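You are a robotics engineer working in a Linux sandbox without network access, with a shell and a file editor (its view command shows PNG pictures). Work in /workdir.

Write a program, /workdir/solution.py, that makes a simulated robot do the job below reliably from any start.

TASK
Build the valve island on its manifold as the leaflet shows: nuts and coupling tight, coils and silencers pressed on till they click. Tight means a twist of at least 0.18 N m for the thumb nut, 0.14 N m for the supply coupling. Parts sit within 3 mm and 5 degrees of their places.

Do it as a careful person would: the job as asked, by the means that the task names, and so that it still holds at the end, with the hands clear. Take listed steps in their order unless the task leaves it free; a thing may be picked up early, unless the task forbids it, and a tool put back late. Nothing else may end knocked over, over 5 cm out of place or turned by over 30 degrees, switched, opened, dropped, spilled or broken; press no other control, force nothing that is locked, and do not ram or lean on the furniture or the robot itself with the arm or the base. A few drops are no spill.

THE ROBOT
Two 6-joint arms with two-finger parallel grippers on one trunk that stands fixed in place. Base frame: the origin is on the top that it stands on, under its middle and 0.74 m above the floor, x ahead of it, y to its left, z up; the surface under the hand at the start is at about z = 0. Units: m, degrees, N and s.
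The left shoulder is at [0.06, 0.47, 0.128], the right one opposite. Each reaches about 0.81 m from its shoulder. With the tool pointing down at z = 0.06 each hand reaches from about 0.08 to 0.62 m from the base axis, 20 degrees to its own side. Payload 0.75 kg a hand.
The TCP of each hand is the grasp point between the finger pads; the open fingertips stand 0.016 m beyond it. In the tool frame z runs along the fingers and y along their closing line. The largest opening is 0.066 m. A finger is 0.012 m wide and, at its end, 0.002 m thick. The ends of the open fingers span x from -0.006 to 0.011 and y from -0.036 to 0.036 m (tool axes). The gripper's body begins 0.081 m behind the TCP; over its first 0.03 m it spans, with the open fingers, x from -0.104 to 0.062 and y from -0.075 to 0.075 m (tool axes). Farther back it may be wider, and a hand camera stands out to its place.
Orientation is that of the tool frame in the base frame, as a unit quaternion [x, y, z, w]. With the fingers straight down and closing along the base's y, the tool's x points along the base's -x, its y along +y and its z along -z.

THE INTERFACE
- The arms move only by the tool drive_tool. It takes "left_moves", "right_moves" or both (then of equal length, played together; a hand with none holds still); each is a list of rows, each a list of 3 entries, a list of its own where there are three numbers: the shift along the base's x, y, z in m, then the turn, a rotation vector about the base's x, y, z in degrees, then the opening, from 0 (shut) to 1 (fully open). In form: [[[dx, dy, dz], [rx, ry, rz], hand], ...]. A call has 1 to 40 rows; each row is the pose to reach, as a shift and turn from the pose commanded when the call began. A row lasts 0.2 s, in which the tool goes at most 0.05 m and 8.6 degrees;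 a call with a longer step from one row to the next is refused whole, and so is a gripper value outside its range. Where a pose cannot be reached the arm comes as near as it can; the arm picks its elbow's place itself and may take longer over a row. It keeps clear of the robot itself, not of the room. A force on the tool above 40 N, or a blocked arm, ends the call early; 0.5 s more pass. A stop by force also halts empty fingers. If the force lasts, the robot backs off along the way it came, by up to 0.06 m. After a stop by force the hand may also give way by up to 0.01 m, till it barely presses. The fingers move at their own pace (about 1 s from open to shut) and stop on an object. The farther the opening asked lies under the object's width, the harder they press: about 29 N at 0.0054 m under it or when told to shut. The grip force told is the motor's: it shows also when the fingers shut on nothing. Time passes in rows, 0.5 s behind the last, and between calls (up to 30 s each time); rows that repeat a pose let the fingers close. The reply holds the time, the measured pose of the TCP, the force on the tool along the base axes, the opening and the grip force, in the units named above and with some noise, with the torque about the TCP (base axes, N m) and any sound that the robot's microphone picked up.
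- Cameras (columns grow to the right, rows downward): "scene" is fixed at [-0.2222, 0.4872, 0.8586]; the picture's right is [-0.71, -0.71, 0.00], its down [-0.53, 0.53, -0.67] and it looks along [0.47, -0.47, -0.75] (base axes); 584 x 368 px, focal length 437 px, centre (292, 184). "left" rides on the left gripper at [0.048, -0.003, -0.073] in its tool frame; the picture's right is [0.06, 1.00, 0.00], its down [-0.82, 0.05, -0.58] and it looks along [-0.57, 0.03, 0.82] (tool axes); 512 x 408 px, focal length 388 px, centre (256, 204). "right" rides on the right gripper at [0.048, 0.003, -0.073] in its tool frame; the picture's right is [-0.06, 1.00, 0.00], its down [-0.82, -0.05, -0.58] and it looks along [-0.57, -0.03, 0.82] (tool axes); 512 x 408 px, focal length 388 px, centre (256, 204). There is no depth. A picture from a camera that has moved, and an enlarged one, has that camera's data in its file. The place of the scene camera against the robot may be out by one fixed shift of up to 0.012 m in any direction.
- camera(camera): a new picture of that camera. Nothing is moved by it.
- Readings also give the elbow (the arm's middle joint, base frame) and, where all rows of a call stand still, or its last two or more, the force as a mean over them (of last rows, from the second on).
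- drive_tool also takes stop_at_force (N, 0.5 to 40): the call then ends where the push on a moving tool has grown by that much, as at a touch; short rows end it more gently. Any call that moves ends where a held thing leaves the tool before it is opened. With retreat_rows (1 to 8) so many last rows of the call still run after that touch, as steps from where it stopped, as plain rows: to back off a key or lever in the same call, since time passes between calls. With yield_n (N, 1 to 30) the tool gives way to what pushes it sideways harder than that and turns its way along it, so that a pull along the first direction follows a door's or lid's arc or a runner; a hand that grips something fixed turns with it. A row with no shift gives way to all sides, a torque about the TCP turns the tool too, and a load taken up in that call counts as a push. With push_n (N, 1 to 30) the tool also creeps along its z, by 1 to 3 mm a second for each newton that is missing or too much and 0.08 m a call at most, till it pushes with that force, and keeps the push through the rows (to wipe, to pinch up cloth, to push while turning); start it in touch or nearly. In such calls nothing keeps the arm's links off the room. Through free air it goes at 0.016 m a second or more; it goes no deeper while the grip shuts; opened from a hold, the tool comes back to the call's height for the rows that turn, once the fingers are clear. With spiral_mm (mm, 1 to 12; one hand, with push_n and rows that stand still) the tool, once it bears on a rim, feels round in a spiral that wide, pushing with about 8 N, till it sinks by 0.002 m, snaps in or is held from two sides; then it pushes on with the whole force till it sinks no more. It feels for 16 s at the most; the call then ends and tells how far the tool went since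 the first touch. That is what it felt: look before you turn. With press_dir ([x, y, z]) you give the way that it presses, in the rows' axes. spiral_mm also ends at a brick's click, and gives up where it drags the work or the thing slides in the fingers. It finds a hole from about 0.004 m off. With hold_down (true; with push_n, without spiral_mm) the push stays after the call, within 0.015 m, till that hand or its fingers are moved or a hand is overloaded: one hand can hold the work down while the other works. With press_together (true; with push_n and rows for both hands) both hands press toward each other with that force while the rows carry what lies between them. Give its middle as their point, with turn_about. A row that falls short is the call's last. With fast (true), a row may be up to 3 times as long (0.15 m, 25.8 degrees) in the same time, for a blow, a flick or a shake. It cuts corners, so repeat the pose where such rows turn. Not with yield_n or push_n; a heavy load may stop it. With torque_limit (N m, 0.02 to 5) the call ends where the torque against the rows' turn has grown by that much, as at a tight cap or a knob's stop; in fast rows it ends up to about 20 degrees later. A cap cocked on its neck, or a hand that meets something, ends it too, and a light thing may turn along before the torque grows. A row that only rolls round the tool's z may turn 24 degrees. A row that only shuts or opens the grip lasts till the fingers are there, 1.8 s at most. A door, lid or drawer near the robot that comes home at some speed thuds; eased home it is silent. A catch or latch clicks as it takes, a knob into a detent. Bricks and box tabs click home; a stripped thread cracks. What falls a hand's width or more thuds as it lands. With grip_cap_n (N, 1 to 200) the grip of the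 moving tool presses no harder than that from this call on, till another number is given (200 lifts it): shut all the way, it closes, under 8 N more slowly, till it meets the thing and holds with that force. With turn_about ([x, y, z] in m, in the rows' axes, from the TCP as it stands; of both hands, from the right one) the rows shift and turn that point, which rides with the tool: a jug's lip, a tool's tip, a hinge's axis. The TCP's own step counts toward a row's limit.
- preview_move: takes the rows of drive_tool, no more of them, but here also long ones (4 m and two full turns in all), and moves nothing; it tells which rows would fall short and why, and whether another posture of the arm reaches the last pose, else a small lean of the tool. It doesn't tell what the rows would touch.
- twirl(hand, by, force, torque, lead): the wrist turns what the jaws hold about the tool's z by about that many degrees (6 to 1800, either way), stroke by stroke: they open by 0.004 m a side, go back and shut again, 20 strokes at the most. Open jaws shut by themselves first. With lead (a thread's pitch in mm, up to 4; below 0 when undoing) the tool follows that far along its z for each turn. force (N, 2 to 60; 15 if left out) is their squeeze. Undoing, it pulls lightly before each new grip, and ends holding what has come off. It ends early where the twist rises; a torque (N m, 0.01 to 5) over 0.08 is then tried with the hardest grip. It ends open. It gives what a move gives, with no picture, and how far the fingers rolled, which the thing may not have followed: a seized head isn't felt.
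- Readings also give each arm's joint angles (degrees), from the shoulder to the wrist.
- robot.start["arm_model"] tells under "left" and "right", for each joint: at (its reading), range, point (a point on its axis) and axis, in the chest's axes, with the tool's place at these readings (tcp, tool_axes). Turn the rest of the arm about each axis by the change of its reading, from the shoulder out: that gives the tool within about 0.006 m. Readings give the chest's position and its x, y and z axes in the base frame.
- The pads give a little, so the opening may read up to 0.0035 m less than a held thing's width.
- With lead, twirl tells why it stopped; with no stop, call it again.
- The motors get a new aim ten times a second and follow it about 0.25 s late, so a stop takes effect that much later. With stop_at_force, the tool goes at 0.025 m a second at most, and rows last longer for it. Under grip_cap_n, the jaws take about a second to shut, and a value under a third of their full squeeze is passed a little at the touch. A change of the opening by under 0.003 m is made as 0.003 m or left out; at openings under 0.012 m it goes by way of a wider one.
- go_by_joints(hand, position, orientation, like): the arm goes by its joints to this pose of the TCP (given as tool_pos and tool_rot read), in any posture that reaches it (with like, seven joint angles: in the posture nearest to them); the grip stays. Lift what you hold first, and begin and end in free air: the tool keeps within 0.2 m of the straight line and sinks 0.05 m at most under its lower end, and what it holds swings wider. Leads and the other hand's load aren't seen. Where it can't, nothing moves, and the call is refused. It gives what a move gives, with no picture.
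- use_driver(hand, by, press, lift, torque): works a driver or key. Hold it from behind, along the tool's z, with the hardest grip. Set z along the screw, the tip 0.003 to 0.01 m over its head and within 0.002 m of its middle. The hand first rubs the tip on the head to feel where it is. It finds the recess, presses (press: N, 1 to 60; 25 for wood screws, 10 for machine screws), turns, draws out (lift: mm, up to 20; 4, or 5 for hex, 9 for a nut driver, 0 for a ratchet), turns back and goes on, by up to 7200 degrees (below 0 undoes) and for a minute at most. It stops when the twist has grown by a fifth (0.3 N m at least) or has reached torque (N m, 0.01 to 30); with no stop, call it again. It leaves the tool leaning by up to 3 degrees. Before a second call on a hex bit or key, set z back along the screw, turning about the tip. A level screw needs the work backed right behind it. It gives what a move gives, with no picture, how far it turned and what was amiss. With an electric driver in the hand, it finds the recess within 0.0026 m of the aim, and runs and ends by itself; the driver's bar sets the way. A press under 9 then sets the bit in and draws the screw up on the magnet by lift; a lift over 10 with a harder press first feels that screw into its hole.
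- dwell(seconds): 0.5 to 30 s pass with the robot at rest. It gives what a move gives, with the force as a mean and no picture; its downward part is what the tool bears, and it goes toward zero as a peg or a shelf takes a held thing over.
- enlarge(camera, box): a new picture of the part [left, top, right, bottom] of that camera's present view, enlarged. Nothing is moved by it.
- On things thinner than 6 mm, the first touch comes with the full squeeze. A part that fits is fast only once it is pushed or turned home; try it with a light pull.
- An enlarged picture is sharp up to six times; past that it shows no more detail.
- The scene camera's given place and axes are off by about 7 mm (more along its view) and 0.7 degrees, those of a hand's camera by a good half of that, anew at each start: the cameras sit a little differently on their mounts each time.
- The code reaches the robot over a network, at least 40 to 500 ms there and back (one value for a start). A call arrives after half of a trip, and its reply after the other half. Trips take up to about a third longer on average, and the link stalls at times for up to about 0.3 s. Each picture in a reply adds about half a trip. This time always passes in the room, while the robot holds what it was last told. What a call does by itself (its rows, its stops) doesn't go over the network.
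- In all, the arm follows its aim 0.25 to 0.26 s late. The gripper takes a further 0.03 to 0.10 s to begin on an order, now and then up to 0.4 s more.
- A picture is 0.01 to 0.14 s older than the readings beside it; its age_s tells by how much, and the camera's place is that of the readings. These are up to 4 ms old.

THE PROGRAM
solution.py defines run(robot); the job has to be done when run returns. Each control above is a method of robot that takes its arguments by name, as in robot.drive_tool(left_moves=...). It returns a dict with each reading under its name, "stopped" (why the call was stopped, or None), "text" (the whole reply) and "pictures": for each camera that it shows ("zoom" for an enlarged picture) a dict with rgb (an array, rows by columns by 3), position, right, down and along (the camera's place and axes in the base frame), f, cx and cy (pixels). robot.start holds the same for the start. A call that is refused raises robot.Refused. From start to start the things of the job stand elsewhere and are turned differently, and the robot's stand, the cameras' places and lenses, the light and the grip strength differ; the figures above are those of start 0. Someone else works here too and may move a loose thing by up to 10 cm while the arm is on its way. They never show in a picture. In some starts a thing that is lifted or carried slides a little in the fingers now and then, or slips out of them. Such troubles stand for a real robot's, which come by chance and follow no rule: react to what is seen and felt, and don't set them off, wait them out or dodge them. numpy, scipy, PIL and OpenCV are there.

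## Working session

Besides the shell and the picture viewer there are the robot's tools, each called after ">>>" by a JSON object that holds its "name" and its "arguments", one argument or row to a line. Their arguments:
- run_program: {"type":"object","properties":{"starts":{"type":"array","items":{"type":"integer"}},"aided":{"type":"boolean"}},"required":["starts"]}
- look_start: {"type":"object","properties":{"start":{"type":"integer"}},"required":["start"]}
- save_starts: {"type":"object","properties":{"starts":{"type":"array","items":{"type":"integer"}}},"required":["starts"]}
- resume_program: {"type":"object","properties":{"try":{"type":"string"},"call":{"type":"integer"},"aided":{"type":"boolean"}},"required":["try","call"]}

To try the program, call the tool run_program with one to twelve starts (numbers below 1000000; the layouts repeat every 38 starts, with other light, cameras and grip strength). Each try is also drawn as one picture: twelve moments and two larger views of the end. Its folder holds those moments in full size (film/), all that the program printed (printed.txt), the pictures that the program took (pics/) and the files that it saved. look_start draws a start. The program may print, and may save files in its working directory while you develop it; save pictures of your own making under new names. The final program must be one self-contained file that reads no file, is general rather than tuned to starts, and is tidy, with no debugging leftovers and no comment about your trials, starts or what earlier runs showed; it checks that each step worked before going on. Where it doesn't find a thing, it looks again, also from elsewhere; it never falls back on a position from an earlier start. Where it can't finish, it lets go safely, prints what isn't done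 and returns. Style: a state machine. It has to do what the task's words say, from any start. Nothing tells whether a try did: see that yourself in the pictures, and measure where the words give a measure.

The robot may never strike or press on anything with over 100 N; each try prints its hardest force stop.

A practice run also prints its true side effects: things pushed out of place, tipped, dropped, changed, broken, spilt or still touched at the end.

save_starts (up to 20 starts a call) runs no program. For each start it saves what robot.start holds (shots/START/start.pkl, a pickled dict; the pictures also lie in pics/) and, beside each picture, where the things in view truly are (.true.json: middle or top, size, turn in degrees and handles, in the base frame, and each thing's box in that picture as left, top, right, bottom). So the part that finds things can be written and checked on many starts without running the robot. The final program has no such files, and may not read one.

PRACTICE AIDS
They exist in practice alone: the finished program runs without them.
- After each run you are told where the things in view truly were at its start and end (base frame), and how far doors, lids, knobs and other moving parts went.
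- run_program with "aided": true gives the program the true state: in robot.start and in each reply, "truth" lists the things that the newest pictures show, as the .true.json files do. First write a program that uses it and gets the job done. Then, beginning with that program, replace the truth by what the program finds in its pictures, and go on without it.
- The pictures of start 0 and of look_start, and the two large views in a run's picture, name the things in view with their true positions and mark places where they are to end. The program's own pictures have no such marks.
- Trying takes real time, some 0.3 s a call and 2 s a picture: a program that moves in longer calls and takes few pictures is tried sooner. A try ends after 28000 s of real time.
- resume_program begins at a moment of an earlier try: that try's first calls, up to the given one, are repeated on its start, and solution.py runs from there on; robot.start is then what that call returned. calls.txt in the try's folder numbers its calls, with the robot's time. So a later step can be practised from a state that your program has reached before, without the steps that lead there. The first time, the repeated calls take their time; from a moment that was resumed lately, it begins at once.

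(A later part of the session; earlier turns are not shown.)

```bash
cd /workdir && cat src/a_geom.py src/b_shape.py src/c_fit.py src/d_chain.py
```

```text
from functools import lru_cache

import cv2
import numpy as np
from scipy.ndimage import maximum_filter, median_filter
from scipy.optimize import least_squares
from scipy.spatial.transform import Rotation

# ---------------------------------------------------------------------------------------------
# Poses: 4 x 4 matrices. All lengths are in mm, all angles in degrees.
# ---------------------------------------------------------------------------------------------

X, Y, Z = np.eye(3)
RAD = np.pi / 180


def pose(place=(0, 0, 0), turn=(0, 0, 0)):
    """A pose from a place and a rotation vector (or a rotation matrix)."""
    T = np.eye(4)
    turn = np.asarray(turn, float)
    T[:3, :3] = turn if turn.ndim == 2 else cv2.Rodrigues(turn * RAD)[0]
    T[:3, 3] = place
    return T


def shift(x=0.0, y=0.0, z=0.0):
    return pose((x, y, z))


def spin(axis, angle):
    return pose(turn=np.asarray(axis) * angle)


def inv(T):
    return pose(-T[:3, :3].T @ T[:3, 3], T[:3, :3].T)


def apply(T, points):
    """Points moved by a pose, or by each of an array of poses."""
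    offset = T[:3, 3] if T.ndim == 2 else T[..., None, :3, 3]
    return np.asarray(points, float) @ np.swapaxes(T[..., :3, :3], -1, -2) + offset


def turn_of(T):
    return Rotation.from_matrix(T[:3, :3]).as_rotvec(degrees=True)


def twist_of(T):
    return np.r_[T[:3, 3], turn_of(T)]


def from_twist(v):
    return pose(v[:3], v[3:6])


def heading(T, axis=0):
    return np.degrees(np.arctan2(T[1, axis], T[0, axis]))


def wrap(angle, period=360):
    return (angle + period / 2) % period - period / 2


def ramp(value, zero, one):
    return np.clip((value - zero) / (one - zero), 0, 1)


def norm(v):
    return float(np.linalg.norm(v))


def unit(v):
    return v / (np.linalg.norm(v, axis=-1, keepdims=True) + 1e-12)


def angle_between(a, b):
    return float(np.degrees(np.arccos(np.clip(unit(a) @ unit(b), -1, 1))))


def adjoint(T):
    """Turns a twist in T's own frame into the same motion's twist in the outer frame."""
    R = T[:3, :3]
    return np.block([[R, np.cross(T[:3, 3], R.T).T * RAD], [np.zeros((3, 3)), R]])


# ---------------------------------------------------------------------------------------------
# Shapes: points along the edges of a thing, and convex hulls that hide what is behind them.
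# ---------------------------------------------------------------------------------------------

# A surface's look: weights of R, G and B that are higher on it than beside it; and whether
# that sign can be trusted (mirroring metal may be lighter or darker than what is around it).
LOOKS = {
    "black": (-0.33, -0.34, -0.33, 1),
    "white": (0.33, 0.34, 0.33, 1),
    "brass": (0.25, 0.0, -0.95, 1),
    "amber": (0.7, 0.0, -0.7, 1),
    "bore": (-0.7, -0.3, 0.0, 1),
    "blue": (-0.8, -0.2, 0.5, 1),
    "red": (0.6, -0.8, 0.0, 1),
    "metal": (0.33, 0.34, 0.33, 0),
}


def circle(radius, sides=32, phase=0.0):
    a = np.arange(sides) * 2 * np.pi / sides + phase * RAD
    return radius * np.c_[np.cos(a), np.sin(a)]


def rounded(x0, x1, y0, y1, radius=0.0):
    """Outline of a rectangle, counter-clockwise, with rounded corners."""
    corners = [(x1 - radius, y1 - radius), (x0 + radius, y1 - radius),
               (x0 + radius, y0 + radius), (x1 - radius, y0 + radius)]
    if not radius:
        return np.array(corners, float)
    a = np.linspace(0, np.pi / 2, 6)
    return np.vstack([c + radius * np.c_[np.cos(a + k * np.pi / 2), np.sin(a + k * np.pi / 2)]
                      for k, c in enumerate(corners)])


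class Shape:
    """Edge points, each with its tangent, its two faces' normals, its outward way and its look."""

    FIELDS = ("point", "tangent", "face_a", "face_b", "out", "look", "length", "rim", "crease")

    def __init__(self, spacing=1.0):
        self.spacing = spacing
        self.rows = []
        self.spots = []
        self.hulls = []

    def edge(self, p, q, face_a, face_b, out, look, rim, crease):
        if rim or crease:
            count = self.pieces(norm(q - p))
            for s in (np.arange(count) + 0.5) / count:
                self.rows.append((p + s * (q - p), unit(q - p), face_a, face_b, out, LOOKS[look],
                                  norm(q - p) / count, rim, crease))

    def pieces(self, length):
        return max(1, round(length / self.spacing))

    def loft(self, rings, look, at=np.eye(4), rim=1.0, crease=0.3, foot=1.0):
        """A solid through rings of (outline, height). The weights tell how well its edges show:
        rim against the background, crease between two of its faces, foot for its lowest ring."""
        V = np.array([apply(at, np.c_[outline, np.full(len(outline), z)]) for outline, z in rings])
        nxt = np.roll(V, -1, axis=1)
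        up = at[:3, 2]
        N = unit(np.cross(nxt[1:] - V[:-1], V[1:] - nxt[:-1]))
        caps = np.broadcast_to(up, (1,) + N.shape[1:])
        bands = np.concatenate([-caps, N, caps])
        for k in range(len(V)):
            for i in range(V.shape[1]):
                pairs = [(V[k, i], nxt[k, i], bands[k, i], bands[k + 1, i], foot if k == 0 else 1)]
                if k < len(N):
                    pairs.append((V[k, i], V[k + 1, i], N[k, i - 1], N[k, i], 1))
                for p, q, a, b, weight in pairs:
                    self.edge(p, q, a, b, unit(a + b), look, rim * weight, crease * weight * (a @ b < 0.87))
        for k in range(len(N)):
            if rings[k + 1][1] > rings[k][1]:
                normals = np.vstack([N[k], -up, up])
                self.hull(normals, np.vstack([V[k], V[k + 1]]))
        layers = np.concatenate([V[:1].mean(1, keepdims=True) + 0 * V[:1], V, V[-1:].mean(1, keepdims=True) + 0 * V[:1]])
        for low, high, normals in zip(layers, layers[1:], bands):
            for a, b, c, d, normal in zip(low, np.roll(low, -1, 0), high, np.roll(high, -1, 0), normals):
                self.face(a, b, c, d, normal, look)
        return self

    def face(self, a, b, c, d, normal, look):
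        """Spots on the face between the edges a-b and c-d, each with the area it stands for."""
        across, along = (int(max(norm(p), norm(q)) / (5 * self.spacing)) + 1 for p, q in ((b - a, d - c), (c - a, d - b)))
        for s in (np.arange(across) + 0.5) / across:
            for t in (np.arange(along) + 0.5) / along:
                low, high = a + s * (b - a), c + s * (d - c)
                area = norm(np.cross((1 - t) * (b - a) + t * (d - c), high - low)) / (across * along)
                self.spots.append((*(low + t * (high - low)), *normal, area, list(LOOKS).index(look)))

    def hull(self, normals, corners):
        middle = (corners.max(0) + corners.min(0)) / 2
        self.hulls.append((normals, (corners @ normals.T).max(0), middle,
                           np.linalg.norm(corners - middle, axis=1).max(), corners))

    def prism(self, outline, z0, z1, look, **options):
        return self.loft([(outline, z0), (outline, z1)], look, **options)

    def lathe(self, profile, look, sides=24, **options):
        return self.loft([(circle(r, sides), z) for r, z in profile], look, **options)

    def patch(self, outline, z, look, at=np.eye(4), weight=1.0):
        """A hole or mark on a face that looks along z."""
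        V = apply(at, np.c_[outline, np.full(len(outline), z)])
        up = at[:3, 2]
        for p, q in zip(V, np.roll(V, -1, axis=0)):
            self.edge(p, q, up, up, unit(np.cross(q - p, up)), look, 0, weight)
        return self

    def band(self, outline, z, look, at=np.eye(4), weight=1.0):
        """The line round a solid below which it has this look."""
        V = apply(at, np.c_[outline, np.full(len(outline), z)])
        up = at[:3, 2]
        for p, q in zip(V, np.roll(V, -1, axis=0)):
            side = unit(np.cross(q - p, up))
            self.edge(p, q, side, side, up, look, 0, weight)
        return self

    def done(self):
        for name, column in zip(self.FIELDS, zip(*self.rows)):
            setattr(self, name, np.array(column, float))
        self.corners = np.vstack([h[4] for h in self.hulls])
        self.middle = (self.corners.max(0) + self.corners.min(0)) / 2
        self.radius = np.linalg.norm(self.corners - self.middle, axis=1).max()
        self.spots = np.array(self.spots)
        points = np.vstack([self.corners, self.point, self.spots[:, :3]])
        self.probes = points[np.unique(np.round(points / (3 * self.spacing)), axis=0, return_index=True)[1]]
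        return self

    def hides(self, eye, points, margin):
        """Which points (in the shape's frame) the shape, grown by margin, hides from the eye."""
        hidden = np.zeros(len(points), bool)
        rays = points - eye
        ways = unit(rays)
        for normals, offsets, middle, radius, _ in self.hulls:
            to = middle - eye
            near = np.flatnonzero((to @ to - (ways @ to) ** 2 < (radius + abs(margin)) ** 2) & ~hidden)
            if len(near):
                rate = rays[near] @ normals.T
                rate[np.abs(rate) < 1e-9] = 1e-9
                t = (offsets + margin - normals @ eye) / rate
                enter = np.where(rate < 0, t, 0).max(1)
                leave = np.where(rate > 0, t, 1).min(1)
                hidden[near] = np.maximum(enter, 0) < np.minimum(leave, 1)
        return hidden


def joined(pieces):
    """One shape out of (shape, pose) pieces."""
    whole = Shape()
    for shape, T in pieces:
        R = T[:3, :3].T
        whole.rows += zip(apply(T, shape.point), shape.tangent @ R, shape.face_a @ R, shape.face_b @ R, shape.out @ R,
                          shape.look, shape.length, shape.rim, shape.crease)
        whole.spots += list(np.c_[apply(T, shape.spots[:, :3]), shape.spots[:, 3:6] @ R, shape.spots[:, 6:]])
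        for normals, _, _, _, corners in shape.hulls:
            whole.hull(normals @ R, apply(T, corners))
    return whole.done()


# ---------------------------------------------------------------------------------------------
# Pictures, and fitting a shape's pose to the edges in them.
# ---------------------------------------------------------------------------------------------

class View:
    """A picture with its camera's pose (x right, y down, z along) in some frame."""

    def __init__(self, picture, camera):
        self.rgb = np.asarray(picture["rgb"])
        self.f = float(picture["f"])
        self.centre = np.array([picture["cx"], picture["cy"]], float) - 0.5
        self.size = np.array(self.rgb.shape[1::-1])
        self.camera = camera
        level = np.percentile(self.rgb[::4, ::4].mean(2), 70)
        self.gain = 120 / np.clip(level, 60, 160)
        self.blurs = {}

    def blurred(self, sigma):
        if sigma not in self.blurs:
            self.blurs[sigma] = cv2.GaussianBlur(self.rgb.astype(np.float32) * self.gain, (0, 0), sigma)
        return self.blurs[sigma]

    def project(self, points):
        """Pixels and depths of points."""
        c = apply(inv(self.camera), points)
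        depth = c[..., 2]
        return self.centre + self.f * c[..., :2] / np.maximum(depth, 1)[..., None], depth

    def inside(self, pixels, border=0):
        return np.all((pixels >= border) & (pixels <= self.size - 1 - border), axis=-1)

    def rays(self, pixels):
        d = (np.asarray(pixels, float) - self.centre) / self.f
        return np.concatenate([d, np.ones_like(d[..., :1])], -1) @ self.camera[:3, :3].T

    def on_level(self, pixels, z):
        """Where the rays through these pixels meet the level z."""
        d = self.rays(pixels)
        eye = self.camera[:3, 3]
        return eye + d * ((z - eye[2]) / np.minimum(d[..., 2], -1e-3))[..., None]

    def sample(self, pixels, sigma):
        flat = pixels.astype(np.float32).reshape(len(pixels), -1, 2)
        values = cv2.remap(self.blurred(sigma), flat, None, cv2.INTER_LINEAR, borderMode=cv2.BORDER_REPLICATE)
        return values.reshape(pixels.shape[:-1] + (3,))


class Contour:
    """The edge points of a shape at a pose that a view should show."""

    def __init__(self, shape, T, view, blockers=(), most=700):
        eye = apply(inv(T), view.camera[:3, 3])
        to_eye = unit(eye - shape.point)
        a, b = (np.einsum("ij,ij->i", to_eye, n) for n in (shape.face_a, shape.face_b))
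        is_rim = (a > 0) != (b > 0)
        weight = np.where(is_rim, shape.rim, shape.crease * (np.minimum(a, b) > 0.1))
        index = np.flatnonzero(weight > 0)
        pixels, depth = view.project(apply(T, shape.point[index]))
        index = index[view.inside(pixels, 3) & (depth > 20)]
        index = index[~shape.hides(eye, shape.point[index], -0.12)]
        for other, other_pose, margin in blockers:
            back = inv(other_pose)
            index = index[~other.hides(apply(back, view.camera[:3, 3]), apply(back @ T, shape.point[index]), margin)]
        thinning = max(1.0, len(index) / most)
        index = index[(np.arange(0, len(index) - 0.5, thinning)).astype(int)]
        self.index, self.view = index, view
        self.point = shape.point[index]
        self.pixels, depth = view.project(apply(T, self.point))
        along = (view.project(apply(T, self.point + 0.1 * shape.tangent[index]))[0] - self.pixels) / 0.1
        out = view.project(apply(T, self.point + 0.1 * shape.out[index]))[0] - self.pixels
        self.along = unit(along)
        self.normal = self.along[:, ::-1] * [1, -1]
        self.normal *= np.where(np.einsum("ij,ij->i", self.normal, out) < 0, -1, 1)[:, None]
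        self.scale = view.f / depth
        # How many independent pieces of edge each point stands for.
        self.weight = weight[index] * np.minimum(shape.length[index] * thinning * np.linalg.norm(along, axis=1) / 5, 1.5)
        self.look = shape.look[index].copy()
        plain = ~is_rim[index] & (np.einsum("ij,ij->i", shape.face_a[index], shape.face_b[index]) < 0.99)
        self.look[plain] = LOOKS["metal"]

    def response(self, pixels, sigma):
        """How much like its edge the picture is (0 to 1) at pixels, an array (point, place, 2)."""
        step = self.normal[:, None] * sigma
        drop = self.view.sample(pixels - step, sigma) - self.view.sample(pixels + step, sigma)
        value = np.einsum("ijk,ik->ij", drop, self.look[:, :3])
        value = np.where(self.look[:, 3:] > 0, np.maximum(value, 0), np.abs(value))
        return value / (value + 14)

    def peaks(self, reach, count=3):
        """The strongest edges within reach (mm) along each normal: offsets (pixels) and strengths."""
        span = float(np.clip(reach * np.median(self.scale), 2.5, 60))
        sigma = 1.0 if span < 12 else 1.6 if span < 30 else 2.5
        s = np.arange(-span - sigma, span + 1.01 * sigma, sigma / 2)
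        line = self.pixels[:, None] + s[:, None] * self.normal[:, None]
        r = self.response(line, sigma)
        raw = r / (1 - r)
        left, mid, right = raw[:, :-2], raw[:, 1:-1], raw[:, 2:]
        strength = np.where((mid > left) & (mid >= right), r[:, 1:-1], 0)
        fine = (right - left) / (2 * np.maximum(2 * mid - left - right, 1e-6))
        offsets = s[1:-1] + np.clip(fine, -0.5, 0.5) * sigma / 2
        best = np.argsort(-strength, axis=1)[:, :count]
        return np.take_along_axis(offsets, best, 1), np.take_along_axis(strength, best, 1)

    def jacobian(self, T):
        """Pixels along the normals for a twist of the shape in its own frame."""
        to_camera = inv(self.view.camera) @ T
        c = apply(to_camera, self.point)
        across = np.einsum("ij,ij->i", self.normal, c[:, :2]) / c[:, 2]
        g = (np.c_[self.normal, -across] * (self.view.f / c[:, 2:])) @ to_camera[:3, :3]
        return np.c_[g, np.cross(self.point, g) * RAD]

    def moved(self, T):
        return np.einsum("ij,ij->i", self.view.project(apply(T, self.point))[0] - self.pixels, self.normal)


def match(offsets, strengths, at, width):
    """Each point's likely edge and how sure that is, when it now lies at `at` along its normal."""
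    gap = offsets - at[:, None]
    w = strengths ** 2 * np.exp(-0.5 * (gap / width[:, None]) ** 2)
    total = w.sum(1)
    return (w * gap).sum(1) / (total + 1e-9), total / (total + 0.06)


class Fit:
    """A fitted pose, its information matrix (for twists in its own frame) and the share of its
    edges that the pictures bear out."""

    def __init__(self, T, information, quality, amount):
        self.T, self.information, self.quality, self.amount = T, information, quality, amount


def belief(spread):
    """The information matrix for these standard deviations of a twist."""
    return np.diag(1 / np.asarray(spread, float) ** 2)


def fit(shape, T, views, prior, blockers=(), reaches=(2.5, 1.2, 0.6), start=None):
    """Moves the shape onto the edges in the views. T is expected, with the information `prior`."""
    expected = T
    T = T if start is None else start
    result = Fit(T, np.zeros((6, 6)), 0.0, 0.0)
    for reach in reaches:
        contours = [c for c in (Contour(shape, T, view, blockers) for view in views) if len(c.index) > 3]
        if not contours:
            break
        edges = [c.peaks(reach) for c in contours]
        for narrowing in (0.6, 0.45, 0.33, 0.25, 0.25):
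            H, g, found, total = np.zeros((6, 6)), np.zeros(6), 0.0, 0.0
            for c, (offsets, strengths) in zip(contours, edges):
                width = np.maximum(narrowing * reach * c.scale, 0.8)
                gap, sure = match(offsets, strengths, c.moved(T), width)
                J = c.jacobian(T)
                w = c.weight * sure / (1 + (0.12 * c.scale) ** 2)
                H += (J.T * w) @ J
                g += (J.T * w) @ gap
                found += c.weight @ sure
                total += c.weight.sum()
            T = T @ from_twist(np.linalg.solve(H + prior, g + prior @ twist_of(inv(T) @ expected)))
        result = Fit(T, H, found / total, found)
    return result


def search(shape, T, view, blockers, span, step):
    """Slides the shape across the view, keeping its height: the best pose, and how well it shows."""
    c = Contour(shape, T, view, blockers, most=200)
    if len(c.index) < 10:
        return T, 0.0
    scale = np.median(c.scale)
    offsets = np.arange(-span, span + step / 2, step) * scale
    shifts = np.array(np.meshgrid(offsets, offsets)).reshape(2, -1).T
    response = c.response(c.pixels[:, None] + shifts, max(1.0, round(1.2 * step * scale) / 2))
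    scores = (c.weight * np.where(c.look[:, 3] > 0, 1, 0.5)) @ (response - 0.2)
    middle = apply(T, c.point.mean(0))
    place = view.on_level(view.project(middle)[0] + shifts[np.argmax(scores)], middle[2])
    return pose(place - middle) @ T, scores.max()


# ---------------------------------------------------------------------------------------------
# The arm's chain: waist, shoulder, elbow, forearm roll, wrist pitch, wrist roll.
# ---------------------------------------------------------------------------------------------

JOINTS = [0, 1, 3, 4, 5, 6]


def about(axis, angle):
    """Rotation matrices about a coordinate axis (0, 1, 2) for an array of angles."""
    c, s = np.cos(np.multiply(angle, RAD)), np.sin(np.multiply(angle, RAD))
    R = np.zeros(np.shape(angle) + (3, 3))
    i, j = (axis + 1) % 3, (axis + 2) % 3
    R[..., axis, axis] = 1
    R[..., i, i], R[..., i, j], R[..., j, i], R[..., j, j] = c, -s, s, c
    return R


class Chain:
    """Forward and inverse kinematics for arrays of joint angles, measured from the arm model."""

    def __init__(self, model, chest):
        at = np.array(model["at"])[JOINTS]
        point = (np.array(model["point"])[JOINTS] + chest) * 1000
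        self.range = np.array(model["range"])[JOINTS]
        self.range[4, 0] = 10    # the wrist stays bent down, clear of its straight posture
        self.hand = np.sign(model["axis"][0][2])
        self.shoulder = point[1]
        self.upper = norm(point[2] - point[1])
        self.fore = norm(point[4] - point[2])
        self.tool = norm((np.array(model["tcp"]) + chest) * 1000 - point[4])
        self.crank = angle_between(point[2] - point[1], Z) - at[1]

    def links(self, q):
        """The elbow's and the wrist's places, the forearm's axes and the tool's pose."""
        q = np.asarray(q, float)
        waist = about(2, self.hand * q[..., 0])
        elbow = self.shoulder + self.upper * (waist @ about(1, q[..., 1] + self.crank))[..., 2]
        fore = waist @ about(1, q[..., 1] + q[..., 2]) @ about(2, self.hand * q[..., 3])
        wrist = elbow + self.fore * fore[..., 2]
        T = np.zeros(q.shape[:-1] + (4, 4))
        T[..., :3, :3] = fore @ about(1, q[..., 4]) @ about(2, self.hand * q[..., 5])
        T[..., :3, 3] = wrist + self.tool * T[..., :3, 2]
        T[..., 3, 3] = 1
        return elbow, wrist, fore, T

    def forward(self, q):
        return self.links(q)[3]

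    def inverse(self, T):
        """Joint angles with the elbow up and the wrist bent down; out of reach the elbow is NaN."""
        v = T[..., :3, 3] - self.tool * T[..., :3, 2] - self.shoulder
        waist = np.degrees(np.arctan2(v[..., 1], v[..., 0]))
        reach = np.linalg.norm(v, axis=-1)
        cosine = (reach ** 2 - self.upper ** 2 - self.fore ** 2) / (2 * self.upper * self.fore)
        bend = np.arccos(np.clip(cosine, -1, 1))
        lean = np.arccos(v[..., 2] / reach) - np.arctan2(self.fore * np.sin(bend), self.upper + self.fore * np.cos(bend))
        shoulder = np.degrees(lean) - self.crank
        elbow = np.degrees(bend) + self.crank
        R = np.swapaxes(about(2, waist) @ about(1, shoulder + elbow), -1, -2) @ T[..., :3, :3]
        roll = np.degrees(np.arctan2(R[..., 1, 2], R[..., 0, 2]))
        pitch = np.degrees(np.arccos(np.clip(R[..., 2, 2], -1, 1)))
        twist = np.degrees(np.arctan2(R[..., 2, 1], -R[..., 2, 0]))
        elbow = np.where(cosine > 1, np.nan, elbow)
        return np.stack([self.hand * waist, shoulder, elbow, self.hand * roll, pitch, self.hand * twist], -1)

    def spare_reach(self, T):
        return self.upper + self.fore - np.linalg.norm(T[..., :3, 3] - self.tool * T[..., :3, 2] - self.shoulder, axis=-1)

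    def jacobian(self, q):
        """The tool's shift and turn (base axes) for a degree of each joint."""
        T = self.forward(np.vstack([q, q + 0.01 * np.eye(6)]))
        turns = Rotation.from_matrix(T[1:, :3, :3] @ T[0, :3, :3].T).as_rotvec(degrees=True)
        return np.c_[T[1:, :3, 3] - T[0, :3, 3], turns].T / 0.01
```

```bash
cd /workdir && cat src/e_arm.py src/f_things.py src/f_zkinds.py
```

```text
# ---------------------------------------------------------------------------------------------
# Moving an arm. Its joints stick within a band round their command, so each move leads them by
# that slack and then takes the lead back, which leaves them at rest where they are wanted.
# ---------------------------------------------------------------------------------------------

DOWN = spin(Y, 180)
OPEN = 66.0
STIFFNESS = np.array([43, 265, 227, 10, 37, 10]) * RAD    # N m for a degree of each joint


class Trouble(Exception):
    """A step did not go as it should."""


class Dropped(Trouble):
    """The part is no longer in the hand."""


def pose_in(reply, name):
    return pose(np.multiply(reply[name + "_tool_pos"], 1000),
                Rotation.from_quat(reply[name + "_tool_rot"]).as_matrix())


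def camera_in(picture):
    axes = np.c_[picture["right"], picture["down"], picture["along"]]
    return pose(np.multiply(picture["position"], 1000), Rotation.from_matrix(axes).as_matrix())


class Arm:
    """One arm with its hand and camera. Joint angles q are as read; poses are the true ones."""

    def __init__(self, robot, name):
        self.robot, self.name = robot, name
        start = robot.start
        model = start["arm_model"][name]
        self.chain = Chain(model, np.array(start["chest position"]))
        self.q = np.array(model["at"])[JOINTS]
        self.given_mount = inv(self.chain.forward(self.q)) @ camera_in(start["pictures"][name])
        self.mount = self.given_mount
        self.offset = np.zeros(6)
        self.drift = np.eye(4)    # what the last close look added to the calibration
        self.lag = np.zeros(6)
        self.opening = OPEN
        self.clicked = False
        self.read(start)

    def read(self, reply):
        q = np.array(reply[self.name + "_joint angles"])[JOINTS]
        T, near = pose_in(reply, self.name), self.chain.forward(q)
        weights = 1 / np.array([0.1, 0.1, 0.1, 0.06, 0.06, 0.06])
        gap = np.r_[T[:3, 3] - near[:3, 3], turn_of(T @ inv(near))]
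        A = np.vstack([self.chain.jacobian(q) * weights[:, None], np.eye(6) / 0.04])
        self.q = q + np.linalg.lstsq(A, np.r_[gap * weights, np.zeros(6)], rcond=None)[0]
        self.width = 1000 * reply[self.name + "_gripper_width"]
        self.twist = -np.array(reply[self.name + "_torque"]) @ T[:3, 2]    # against a clockwise roll
        self.clicked |= any(sound in str(reply.get("heard")) for sound in ("snap", "click"))
        self.reply = reply

    def tool_at(self, q):
        return self.drift @ self.chain.forward(q + self.offset)

    @property
    def tool(self):
        return self.tool_at(self.q)

    @property
    def rolled(self):
        """The wrist's roll, clockwise as seen from behind the hand."""
        return self.chain.hand * self.q[5]

    def joints_for(self, T):
        q = self.chain.inverse(inv(self.drift) @ T) - self.offset
        q[..., 5] = wrap(q[..., 5])
        return q

    def stretch(self, q):
        return np.linalg.norm((self.chain.links(q)[1] - self.chain.shoulder)[..., :2], axis=-1) - 450

    def slack(self, q):
        return np.array([0.17, 1.12, 0.47, 0.19, 0.26, 0.2]) + np.multiply.outer(self.stretch(q), [0, 0.0019, 0, 0, 0, 0])

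    def sag(self, q):
        return np.array([0, -1.25, -0.3, 0, 0, 0]) + np.multiply.outer(self.stretch(q), [0, -0.003, 0, 0, 0, 0])

    def path(self, q0, q1, step=40.0, turn=8.0):
        """Joint angles from q0 to q1 along which the tool swings evenly round the waist."""
        def between(s):
            q = q0 + np.multiply.outer(s, q1 - q0)
            T = self.tool_at(q)
            ends = self.tool_at(np.array([q0, q1]))[:, :3, 3] - self.chain.shoulder
            radius, bearing, height = (np.interp(s, [0, 1], v) for v in (
                np.hypot(ends[:, 0], ends[:, 1]), np.unwrap(np.arctan2(ends[:, 1], ends[:, 0])), ends[:, 2]))
            T[:, :3, 3] = self.chain.shoulder + np.c_[radius * np.cos(bearing), radius * np.sin(bearing), height]
            even = self.joints_for(T)
            even[:, 5] = q[:, 5] + wrap(even[:, 5] - q[:, 5])
            return np.where(np.isnan(even).any(1, keepdims=True), q, even)

        T = self.tool_at(between(np.linspace(0, 1, 9)))
        length = np.linalg.norm(np.diff(T[:, :3, 3], axis=0), axis=1).sum()
        swing = sum(norm(turn_of(b @ inv(a))) for a, b in zip(T, T[1:]))
        count = int(max(1, np.ceil(length / step), np.ceil(swing / turn)))
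        steps = np.ones(count) if count < 3 else np.r_[0.35, 0.7, np.ones(count - 2), 0.7, 0.35]
        return between(np.r_[0, np.cumsum(steps)] / steps.sum())

    def play(self, aims, **options):
        """Commands the joints through these angles; tells why that was stopped, if it was."""
        aims = np.vstack([self.q + self.lag, aims])
        poses = list(self.chain.forward(aims + self.sag(aims)))
        track = poses[:1]
        for a, b in zip(poses, poses[1:]):
            gap, turn = b[:3, 3] - a[:3, 3], turn_of(b @ inv(a))
            count = int(max(norm(gap) / 49.5, norm(turn) / 8.5)) + 1
            track += [pose(a[:3, 3] + gap * s, pose(turn=turn * s)[:3, :3] @ a[:3, :3])
                      for s in np.arange(1, count + 1) / count]
        for first in range(0, len(track) - 1, 40):
            base = track[first]
            rows = [[((T[:3, 3] - base[:3, 3]) / 1000).tolist(), turn_of(T @ inv(base)).tolist(), self.opening / OPEN]
                    for T in track[first + 1:first + 41]]
            self.read(self.robot.drive_tool(**{self.name + "_moves": rows}, **options))
            if self.reply["stopped"]:
                self.lag = -self.sag(self.q)
                if "left the tool" in self.reply["stopped"]:
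                    raise Dropped(f"the part slipped out of the {self.name} hand")
                return self.reply["stopped"]
        self.lag = aims[-1] - self.q
        return None

    def follow(self, path, hold=1, free=True, **options):
        """Follows a path of joint angles that begins where the arm is, and comes to rest."""
        moves = np.diff(path, axis=0)
        ways = np.zeros_like(moves)
        for i, move in enumerate(moves):
            ways[i] = np.where(np.abs(move) > 0.015, np.sign(move), ways[i - 1])
        led = path + np.vstack([ways[:1], ways]) * self.slack(path)
        stop = self.play(np.vstack([led] + [led[-1]] * hold + [path[-1]]), **options)
        if free and not stop:
            self.lag = np.zeros(6)
        return stop

    def go(self, T, step=40.0, **options):
        return self.follow(self.path(self.q, self.joints_for(T), step), **options)

    def step(self, change, **options):
        """Moves single joints a little; the others stay stuck where they are."""
        return self.follow(np.array([self.q, self.q + change]), **options)

    def nudge(self, point, goal, facing):
        """Brings a point of the tool over a goal, and turns the tool about the upright by `facing`,
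        by the wrist's joints alone."""
        J = self.chain.jacobian(self.q + self.offset)[:, 3:]
        here = apply(self.tool, point)
        rows = np.vstack([(J[:3] + np.cross(J[3:].T * RAD, here - self.tool[:3, 3]).T)[:2], J[5]])
        change = np.linalg.solve(rows.T @ rows + 0.02 * np.eye(3), rows.T @ np.r_[(goal - here)[:2], facing])
        return self.step(np.r_[0, 0, 0, np.where(np.abs(change) > 0.1, 0.8 * change, 0)])

    def dip(self, depth, **options):
        """Lowers the tool a little by the shoulder alone."""
        return self.step(np.eye(6)[1] * -depth / self.chain.jacobian(self.q + self.offset)[2, 1], **options)

    def lead_for(self, force):
        """How far the joints' aims must lead them for the tool to press straight down with a force."""
        torques = -force * self.chain.jacobian(self.q + self.offset)[2] / RAD / 1000
        return torques / STIFFNESS + self.slack(self.q) * np.clip(torques / 0.5, -1, 1)

    def push(self, force, posture=None, rows=4):
        """Presses straight down, from where the tool is or from a posture near it; below 0 it pulls."""
        aim = (self.q if posture is None else posture) + self.lead_for(force)
        return self.play(np.linspace(self.q + self.lag, aim, rows + 1)[np.r_[1:rows + 1, rows]])

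    def roll(self, angle, pace=8.2, **options):
        """Rolls the wrist about the tool's z, leaving the other joints' aims as they are."""
        shares = np.linspace(0, 1, int(abs(angle) / pace) + 2)[1:]
        return self.play(self.q + self.lag + np.outer(shares, np.eye(6)[5] * self.chain.hand * angle), **options)

    def grip(self, opening, **options):
        self.opening = float(np.clip(opening, 0, OPEN))
        return self.play([self.q + self.lag], **options)

    def view_of(self, picture):
        """The picture as a view; its camera's pose is also the finest reading of the joints."""
        self.q = self.chain.inverse(camera_in(picture) @ inv(self.given_mount))
        view = View(picture, self.tool @ self.mount)
        view.arm, view.q, view.width = self, self.q, self.width
        return view

    def look(self):
        return self.view_of(self.robot.camera(camera=self.name)["pictures"][self.name])

    def enlarge(self, view, points, border=1.25):
        """An enlarged picture of these points, from where the view was taken."""
        pixels = np.clip(view.project(points)[0], 0, view.size)
        low, high = pixels.min(0), pixels.max(0)
        size = view.size * np.clip(border * ((high - low) / view.size).max(), 1 / 6, 1)
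        corner = np.clip((low + high - size) / 2, 0, view.size - size)
        box = [int(round(v)) for v in (*corner, *(corner + size))]
        return self.view_of(self.robot.enlarge(camera=self.name, box=box)["pictures"]["zoom"])


# ---------------------------------------------------------------------------------------------
# The things. The manifold's x runs from its supply end along the stations, its y to the rear.
# A part's frame lies in its underside and is parallel to the manifold's when it is fitted.
# ---------------------------------------------------------------------------------------------

DECK = 44.0
STATIONS = [(-57, 0), (-19, 0), (19, 0), (57, 0)]
STUDS = [(-98, -18), (98, -18)]
EXHAUSTS = [(-98, 25), (98, 25)]
SUPPLY = (-140, 4)
PLATE = (-185, 145, -51.8, 55.8)
BLOCK = (-162.1, 122.1, -36.1, 40.1)
STEP, HEAD, STEM_Y, STEM_TOP, STUD_TOP, BAR_HEIGHT = 22.0, 34.0, 11.0, 60.0, 42.0, 10.0


def manifold_shape():
    s = Shape()
    s.prism(rounded(*PLATE, 6), 0, 12.4, "black", crease=0.1, rim=0.6, foot=0.3)
    s.loft([(rounded(*BLOCK), 12.4), (rounded(*BLOCK), DECK - 1.2), (rounded(*np.add(BLOCK, [1.2, -1.2] * 2)), DECK)],
           "metal", rim=0.5, crease=0.15, foot=0.3)

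    def pin(x, y, radius, tip, height, chamfer, bore):
        at = shift(x, y, DECK)
        s.lathe([(radius, 0), (radius, height - chamfer), (tip, height)], "brass", at=at, crease=0, foot=0)
        s.patch(circle(bore, 16), height, "bore", at=at)

    for x, _ in STATIONS:
        pin(x, -14, 4.35, 2.64, 8, 2.4, 2.14)
        pin(x, 14, 2.83, 1.09, 8, 2.4, 0.7)
        s.lathe([(6.2, 0), (6.2, 3.3)], "blue", at=shift(x + 6, BLOCK[2], DECK - 17.5) @ spin(X, 90), crease=0, foot=0)
    for x, y in EXHAUSTS:
        pin(x, y, 4.88, 3.12, 10, 2.5, 2.4)
    pin(*SUPPLY, 5.86, 4.64, 9.3, 1.5, 3.26)
    for x, y in STUDS:
        at = shift(x, y, DECK)
        s.prism(circle(6.2, 6), 0, 20, "metal", at=at, rim=0.5, foot=0.5, crease=0.2)
        s.lathe([(3.7, 20), (3.7, STUD_TOP - 2), (2.9, STUD_TOP)], "metal", at=at, rim=0.4, crease=0, foot=0)
    for x in (-175, 135):
        for y in (-42, 46):
            s.lathe([(4.3, 0), (4.3, 3.5), (3.5, 4.6)], "white", at=shift(x, y, 12.4), crease=0, rim=0.5)
    return s.done()


def valve_shape(look):
    s = Shape()
    s.prism(rounded(-12, 12, -27, 27, 1.5), 0, STEP, look, foot=0.5)
    s.prism(rounded(-12, 12, -7, 27, 1.5), STEP, HEAD, "black", foot=0)
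    s.band(rounded(-12.05, 12.05, -7.05, 27.05, 1.5), STEP, "white", weight=0.7)
    s.lathe([(4.5, HEAD), (4.5, STEM_TOP - 3.2), (2.7, STEM_TOP)], "metal", at=shift(y=STEM_Y), foot=0, crease=0.5, rim=0.6)
    return s.done()


def blank_shape():
    s = Shape()
    s.prism(rounded(-12, 12, -27, 27, 1.5), 0, STEP, "black", foot=0.5, crease=0.15)
    s.prism(rounded(-12, 12, 4, 27, 1.5), STEP, 30, "black", foot=0, crease=0.15)
    return s.done()


def bar_shape():
    s = Shape(2)
    s.prism(rounded(-110, 110, -8, 8, 4.5), 0, BAR_HEIGHT, "blue", foot=0.4, crease=0.15)
    for x, _ in STUDS:
        s.patch(circle(4.65, 16), BAR_HEIGHT, "black", at=shift(x), weight=2)
    return s.done()


def nut_shape():
    s = Shape()
    s.lathe([(6.5, 0), (6.5, 4)], "brass", foot=0.6)
    s.lathe([(13, 4), (13, 15)], "brass", sides=30, foot=0.6)
    for height, at in ((15, np.eye(4)), (0, spin(X, 180))):
        s.patch(circle(4.45, 24), height, "bore", at=at, weight=3)
    return s.done()


def coil_shape():
    s = Shape()
    s.prism(rounded(-12, 12, -14, 14.5, 3.3), 0, 28, "black", foot=0.5)
    s.prism(rounded(-10, 10, 15, 27, 1.5), 1.2, 19.2, "amber", foot=0.7, crease=0.1)
    s.patch(circle(2.4, 16), 19.4, "red", at=shift(y=21))
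    for height, at in ((28, np.eye(4)), (0, spin(X, 180))):
        s.patch(circle(5.2, 24), height, "black", at=at)
    return s.done()


def silencer_shape():
    s = Shape()
    s.lathe([(9.45, 0), (9.45, 10.8)], "black", crease=0.1)
    s.lathe([(9.55, 10.8), (8, 37), (6, 39)], "amber", crease=0.1, foot=0)
    s.band(circle(9.6, 24), 10.8, "bore")
    return s.done()


def coupling_shape():
    s = Shape()
    s.loft([(circle(r, 6), z) for r, z in ((12.95, 0), (13.86, 1), (13.86, 14.8), (12.95, 15.8))], "metal", crease=0.5)
    s.lathe([(7.8, 15.8), (7.8, 19.1), (5.8, 20.2)], "metal", foot=0, crease=0.2)
    s.lathe([(5.8, 20.2), (5.8, 26), (4.5, 27), (4.5, 29), (5.8, 30), (5.8, 31), (4.5, 37)], "metal", foot=0, crease=0.2)
    s.patch(circle(3, 12), 37, "black")
    s.patch(circle(5.9, 6), 0, "black", at=spin(X, 180))
    return s.done()


@lru_cache(maxsize=None)
def fingers(opening):
    """The fingers in the tool's frame."""
    s = Shape(1.5)
    for side in (1, -1):
        def ring(x0, x1, inner, outer):
            return rounded(x0, x1, *sorted((side * (opening / 2 + inner), side * (opening / 2 + outer))))
        s.loft([(ring(-20.2, 18.2, 4.94, 23.17), -34.8), (ring(-1.8, 8.2, -0.27, 1.03), 15.2)], "black", crease=0, foot=0)
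        s.loft([(ring(-26, 31, 5, 29), -62), (ring(-20.2, 18.2, 4.94, 23.17), -34.8)], "black", rim=0, crease=0)
    return s.done()


def wrist_shape():
    """The gripper's rail, its two cameras and the wrist, in the tool's frame."""
    s = Shape(4)
    s.prism(rounded(-26, 26, -62, 62), -81, -62, "black")
    s.prism(rounded(-26, 26, -77, 77), -112, -81, "black")
    s.prism(rounded(26, 64, -14, 14), -100, -74, "black")
    s.prism(rounded(-110, -26, -30, 30), -150, -98, "black")
    return s.lathe([(42, -240), (42, -112)], "black", sides=8).done()


def leaflet_shape():
    """The leaflet on its stand; the frame lies in the middle of its front foot."""
    s = Shape(4).loft([(rounded(-210, 210, 0, 8), 0), (rounded(-210, 210, 132, 145), 265)], "white", crease=0)
    return s.prism(rounded(-210, 210, 0, 193), 0, 3, "white", crease=0).done()


MANIFOLD = manifold_shape()
WRIST = wrist_shape()
LEAFLET = leaflet_shape()
MAST = (Shape(4).lathe([(60, 0), (60, 42), (46, 44), (46, 100)], "metal", sides=12)
        .loft([(circle(30, 8), 100), (circle(30, 8) - (120, 0), 700)], "metal").done())
ARM_STAND = (Shape(4).prism(circle(112, 16), 0, 24, "black").prism(rounded(-230, 0, -45, 45), 0, 40, "black")
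             .lathe([(70, 24), (70, 80), (52, 90), (52, 170)], "black", sides=12).done())


# ---------------------------------------------------------------------------------------------
# The kinds of parts: how each can lie and how it can be gripped.
# ---------------------------------------------------------------------------------------------

TIP = 15.2
TILTS = [0, 180] + [side * tilt for tilt in (15, 30, 42, 48, 54, 60, 75, 90, 105, 120, 132, 138, 150, 165) for side in (1, -1)]


def grips(centre, closing, width, depth, cost=0.0, tilts=TILTS, pad=3.0):
    """Grips (tool's pose, width, cost) round a centre, with the fingertips `depth` beyond it."""
    down = -Z if abs(closing[2]) < 0.5 else Y
    return [(pose(centre, np.c_[np.cross(y, down), y, down]) @ spin(Y, tilt) @ shift(-pad, 0, depth - TIP), width, cost)
            for y in (closing, -closing) for tilt in tilts]


def round_grips(height, width, depth, step, first=0, **options):
    return [grip for angle in range(first, 180, step)
            for grip in grips((0, 0, height), spin(Z, angle)[:3, 0], width, depth, **options)]


def resting(shape, turn):
    """The shape, turned so, on the table with its middle over the origin."""
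    T = turn @ pose(-shape.middle)
    return shift(z=-apply(T, shape.corners)[:, 2].min()) @ T


class Kind:
    """A kind of part. It looks the same again after a turn by `period` degrees, is made fast by
    `fixing`, and goes onto its seat with the tool leaning by `lean` at most. It is laid out in one
    of the `usual` turns, and may also lie in the `fallen` ones."""

    def __init__(self, name, shape, ways_to_grip, fixing, usual, fallen, period=360, lean=0, tight=0.0):
        self.name, self.shape, self.fixing, self.period, self.lean, self.tight = name, shape, fixing, period, lean, tight
        self.round = period < 90
        self.rests = [resting(shape, turn) for turn in usual + fallen]
        self.usual = self.rests[:len(usual)]
        self.grips, self.widths, self.grip_costs = (np.array(column) for column in zip(*ways_to_grip))


VALVE_GRIPS = grips((0, 4, 25), X, 24, 7) + grips((0, 0, 13), Y, 54, 6, cost=0.3)
BLANK_GRIPS = grips((0, 2, 17), X, 24, 5) + grips((0, 0, 13), Y, 54, 6, cost=0.3)
# The bar is held with its shorter end away from the camera, where the camera sees that end's hole.
BAR_GRIPS = [grip for x in (-19, 19) for grip in grips((x, 0, 6), Y, 16, 3.5, tilts=[0, 180, 12, -12]) if inv(grip[0])[0, 3] > 0]
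COIL_GRIPS = grips((0, 0, 20), X, 24, 6) + grips((0, 0, 14), X, 24, 5, cost=1) + grips((0, 0, 14), Z, 28, 4, cost=1)
SILENCER_GRIPS = round_grips(26, 17.4, 6, 30, tilts=TILTS[:4]) + round_grips(20, 18, 4.5, 30, tilts=TILTS[4:])
# What is screwed on is held on the wrist's axis.
NUT_GRIPS = round_grips(10, 26, 5.5, 30, tilts=[0], pad=0) + round_grips(9.5, 26, 4.5, 30, tilts=TILTS[1:])
COUPLING_GRIPS = round_grips(11, 26, 5, 60, tilts=[0], pad=0) + round_grips(9, 26, 5, 60, 30, tilts=TILTS[2:])

UPRIGHT, INVERTED = np.eye(4), spin(X, 180)
SIDEWAYS = [spin(axis, angle) for axis in (Y, X) for angle in (90, -90)]
SILVER = Kind("silver valve", valve_shape("white"), VALVE_GRIPS, "set", [UPRIGHT], SIDEWAYS + [spin(X, 133)], lean=30)
RED = Kind("red valve", valve_shape("red"), VALVE_GRIPS, "set", [UPRIGHT], SIDEWAYS + [spin(X, 133)], lean=30)
BLANK = Kind("blanking block", blank_shape(), BLANK_GRIPS, "set", [UPRIGHT], SIDEWAYS + [spin(X, 165.5)], lean=30)
BAR = Kind("clamp bar", bar_shape(), BAR_GRIPS, "set", [UPRIGHT], [], period=180, lean=15)
NUT = Kind("thumb nut", nut_shape(), NUT_GRIPS, "screw", [UPRIGHT], [INVERTED, spin(Y, 90)], period=12, tight=0.18)
COIL = Kind("coil", coil_shape(), COIL_GRIPS, "snap", [UPRIGHT], SIDEWAYS + [INVERTED], lean=15)
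SILENCER = Kind("silencer", silencer_shape(), SILENCER_GRIPS, "snap", [spin(Y, 93.4), UPRIGHT], [], period=15)
COUPLING = Kind("supply coupling", coupling_shape(), COUPLING_GRIPS, "screw", [spin(Y, 90), UPRIGHT], [spin(Y, 107)], period=60, tight=0.14)
COUPLING.rests[0][2, 3], COUPLING.rests[2][2, 3] = 12.0, 16.4    # it lies a little lower than its corners tell
SMALL_KINDS = [SILVER, RED, BLANK, NUT, COIL, SILENCER, COUPLING]
```

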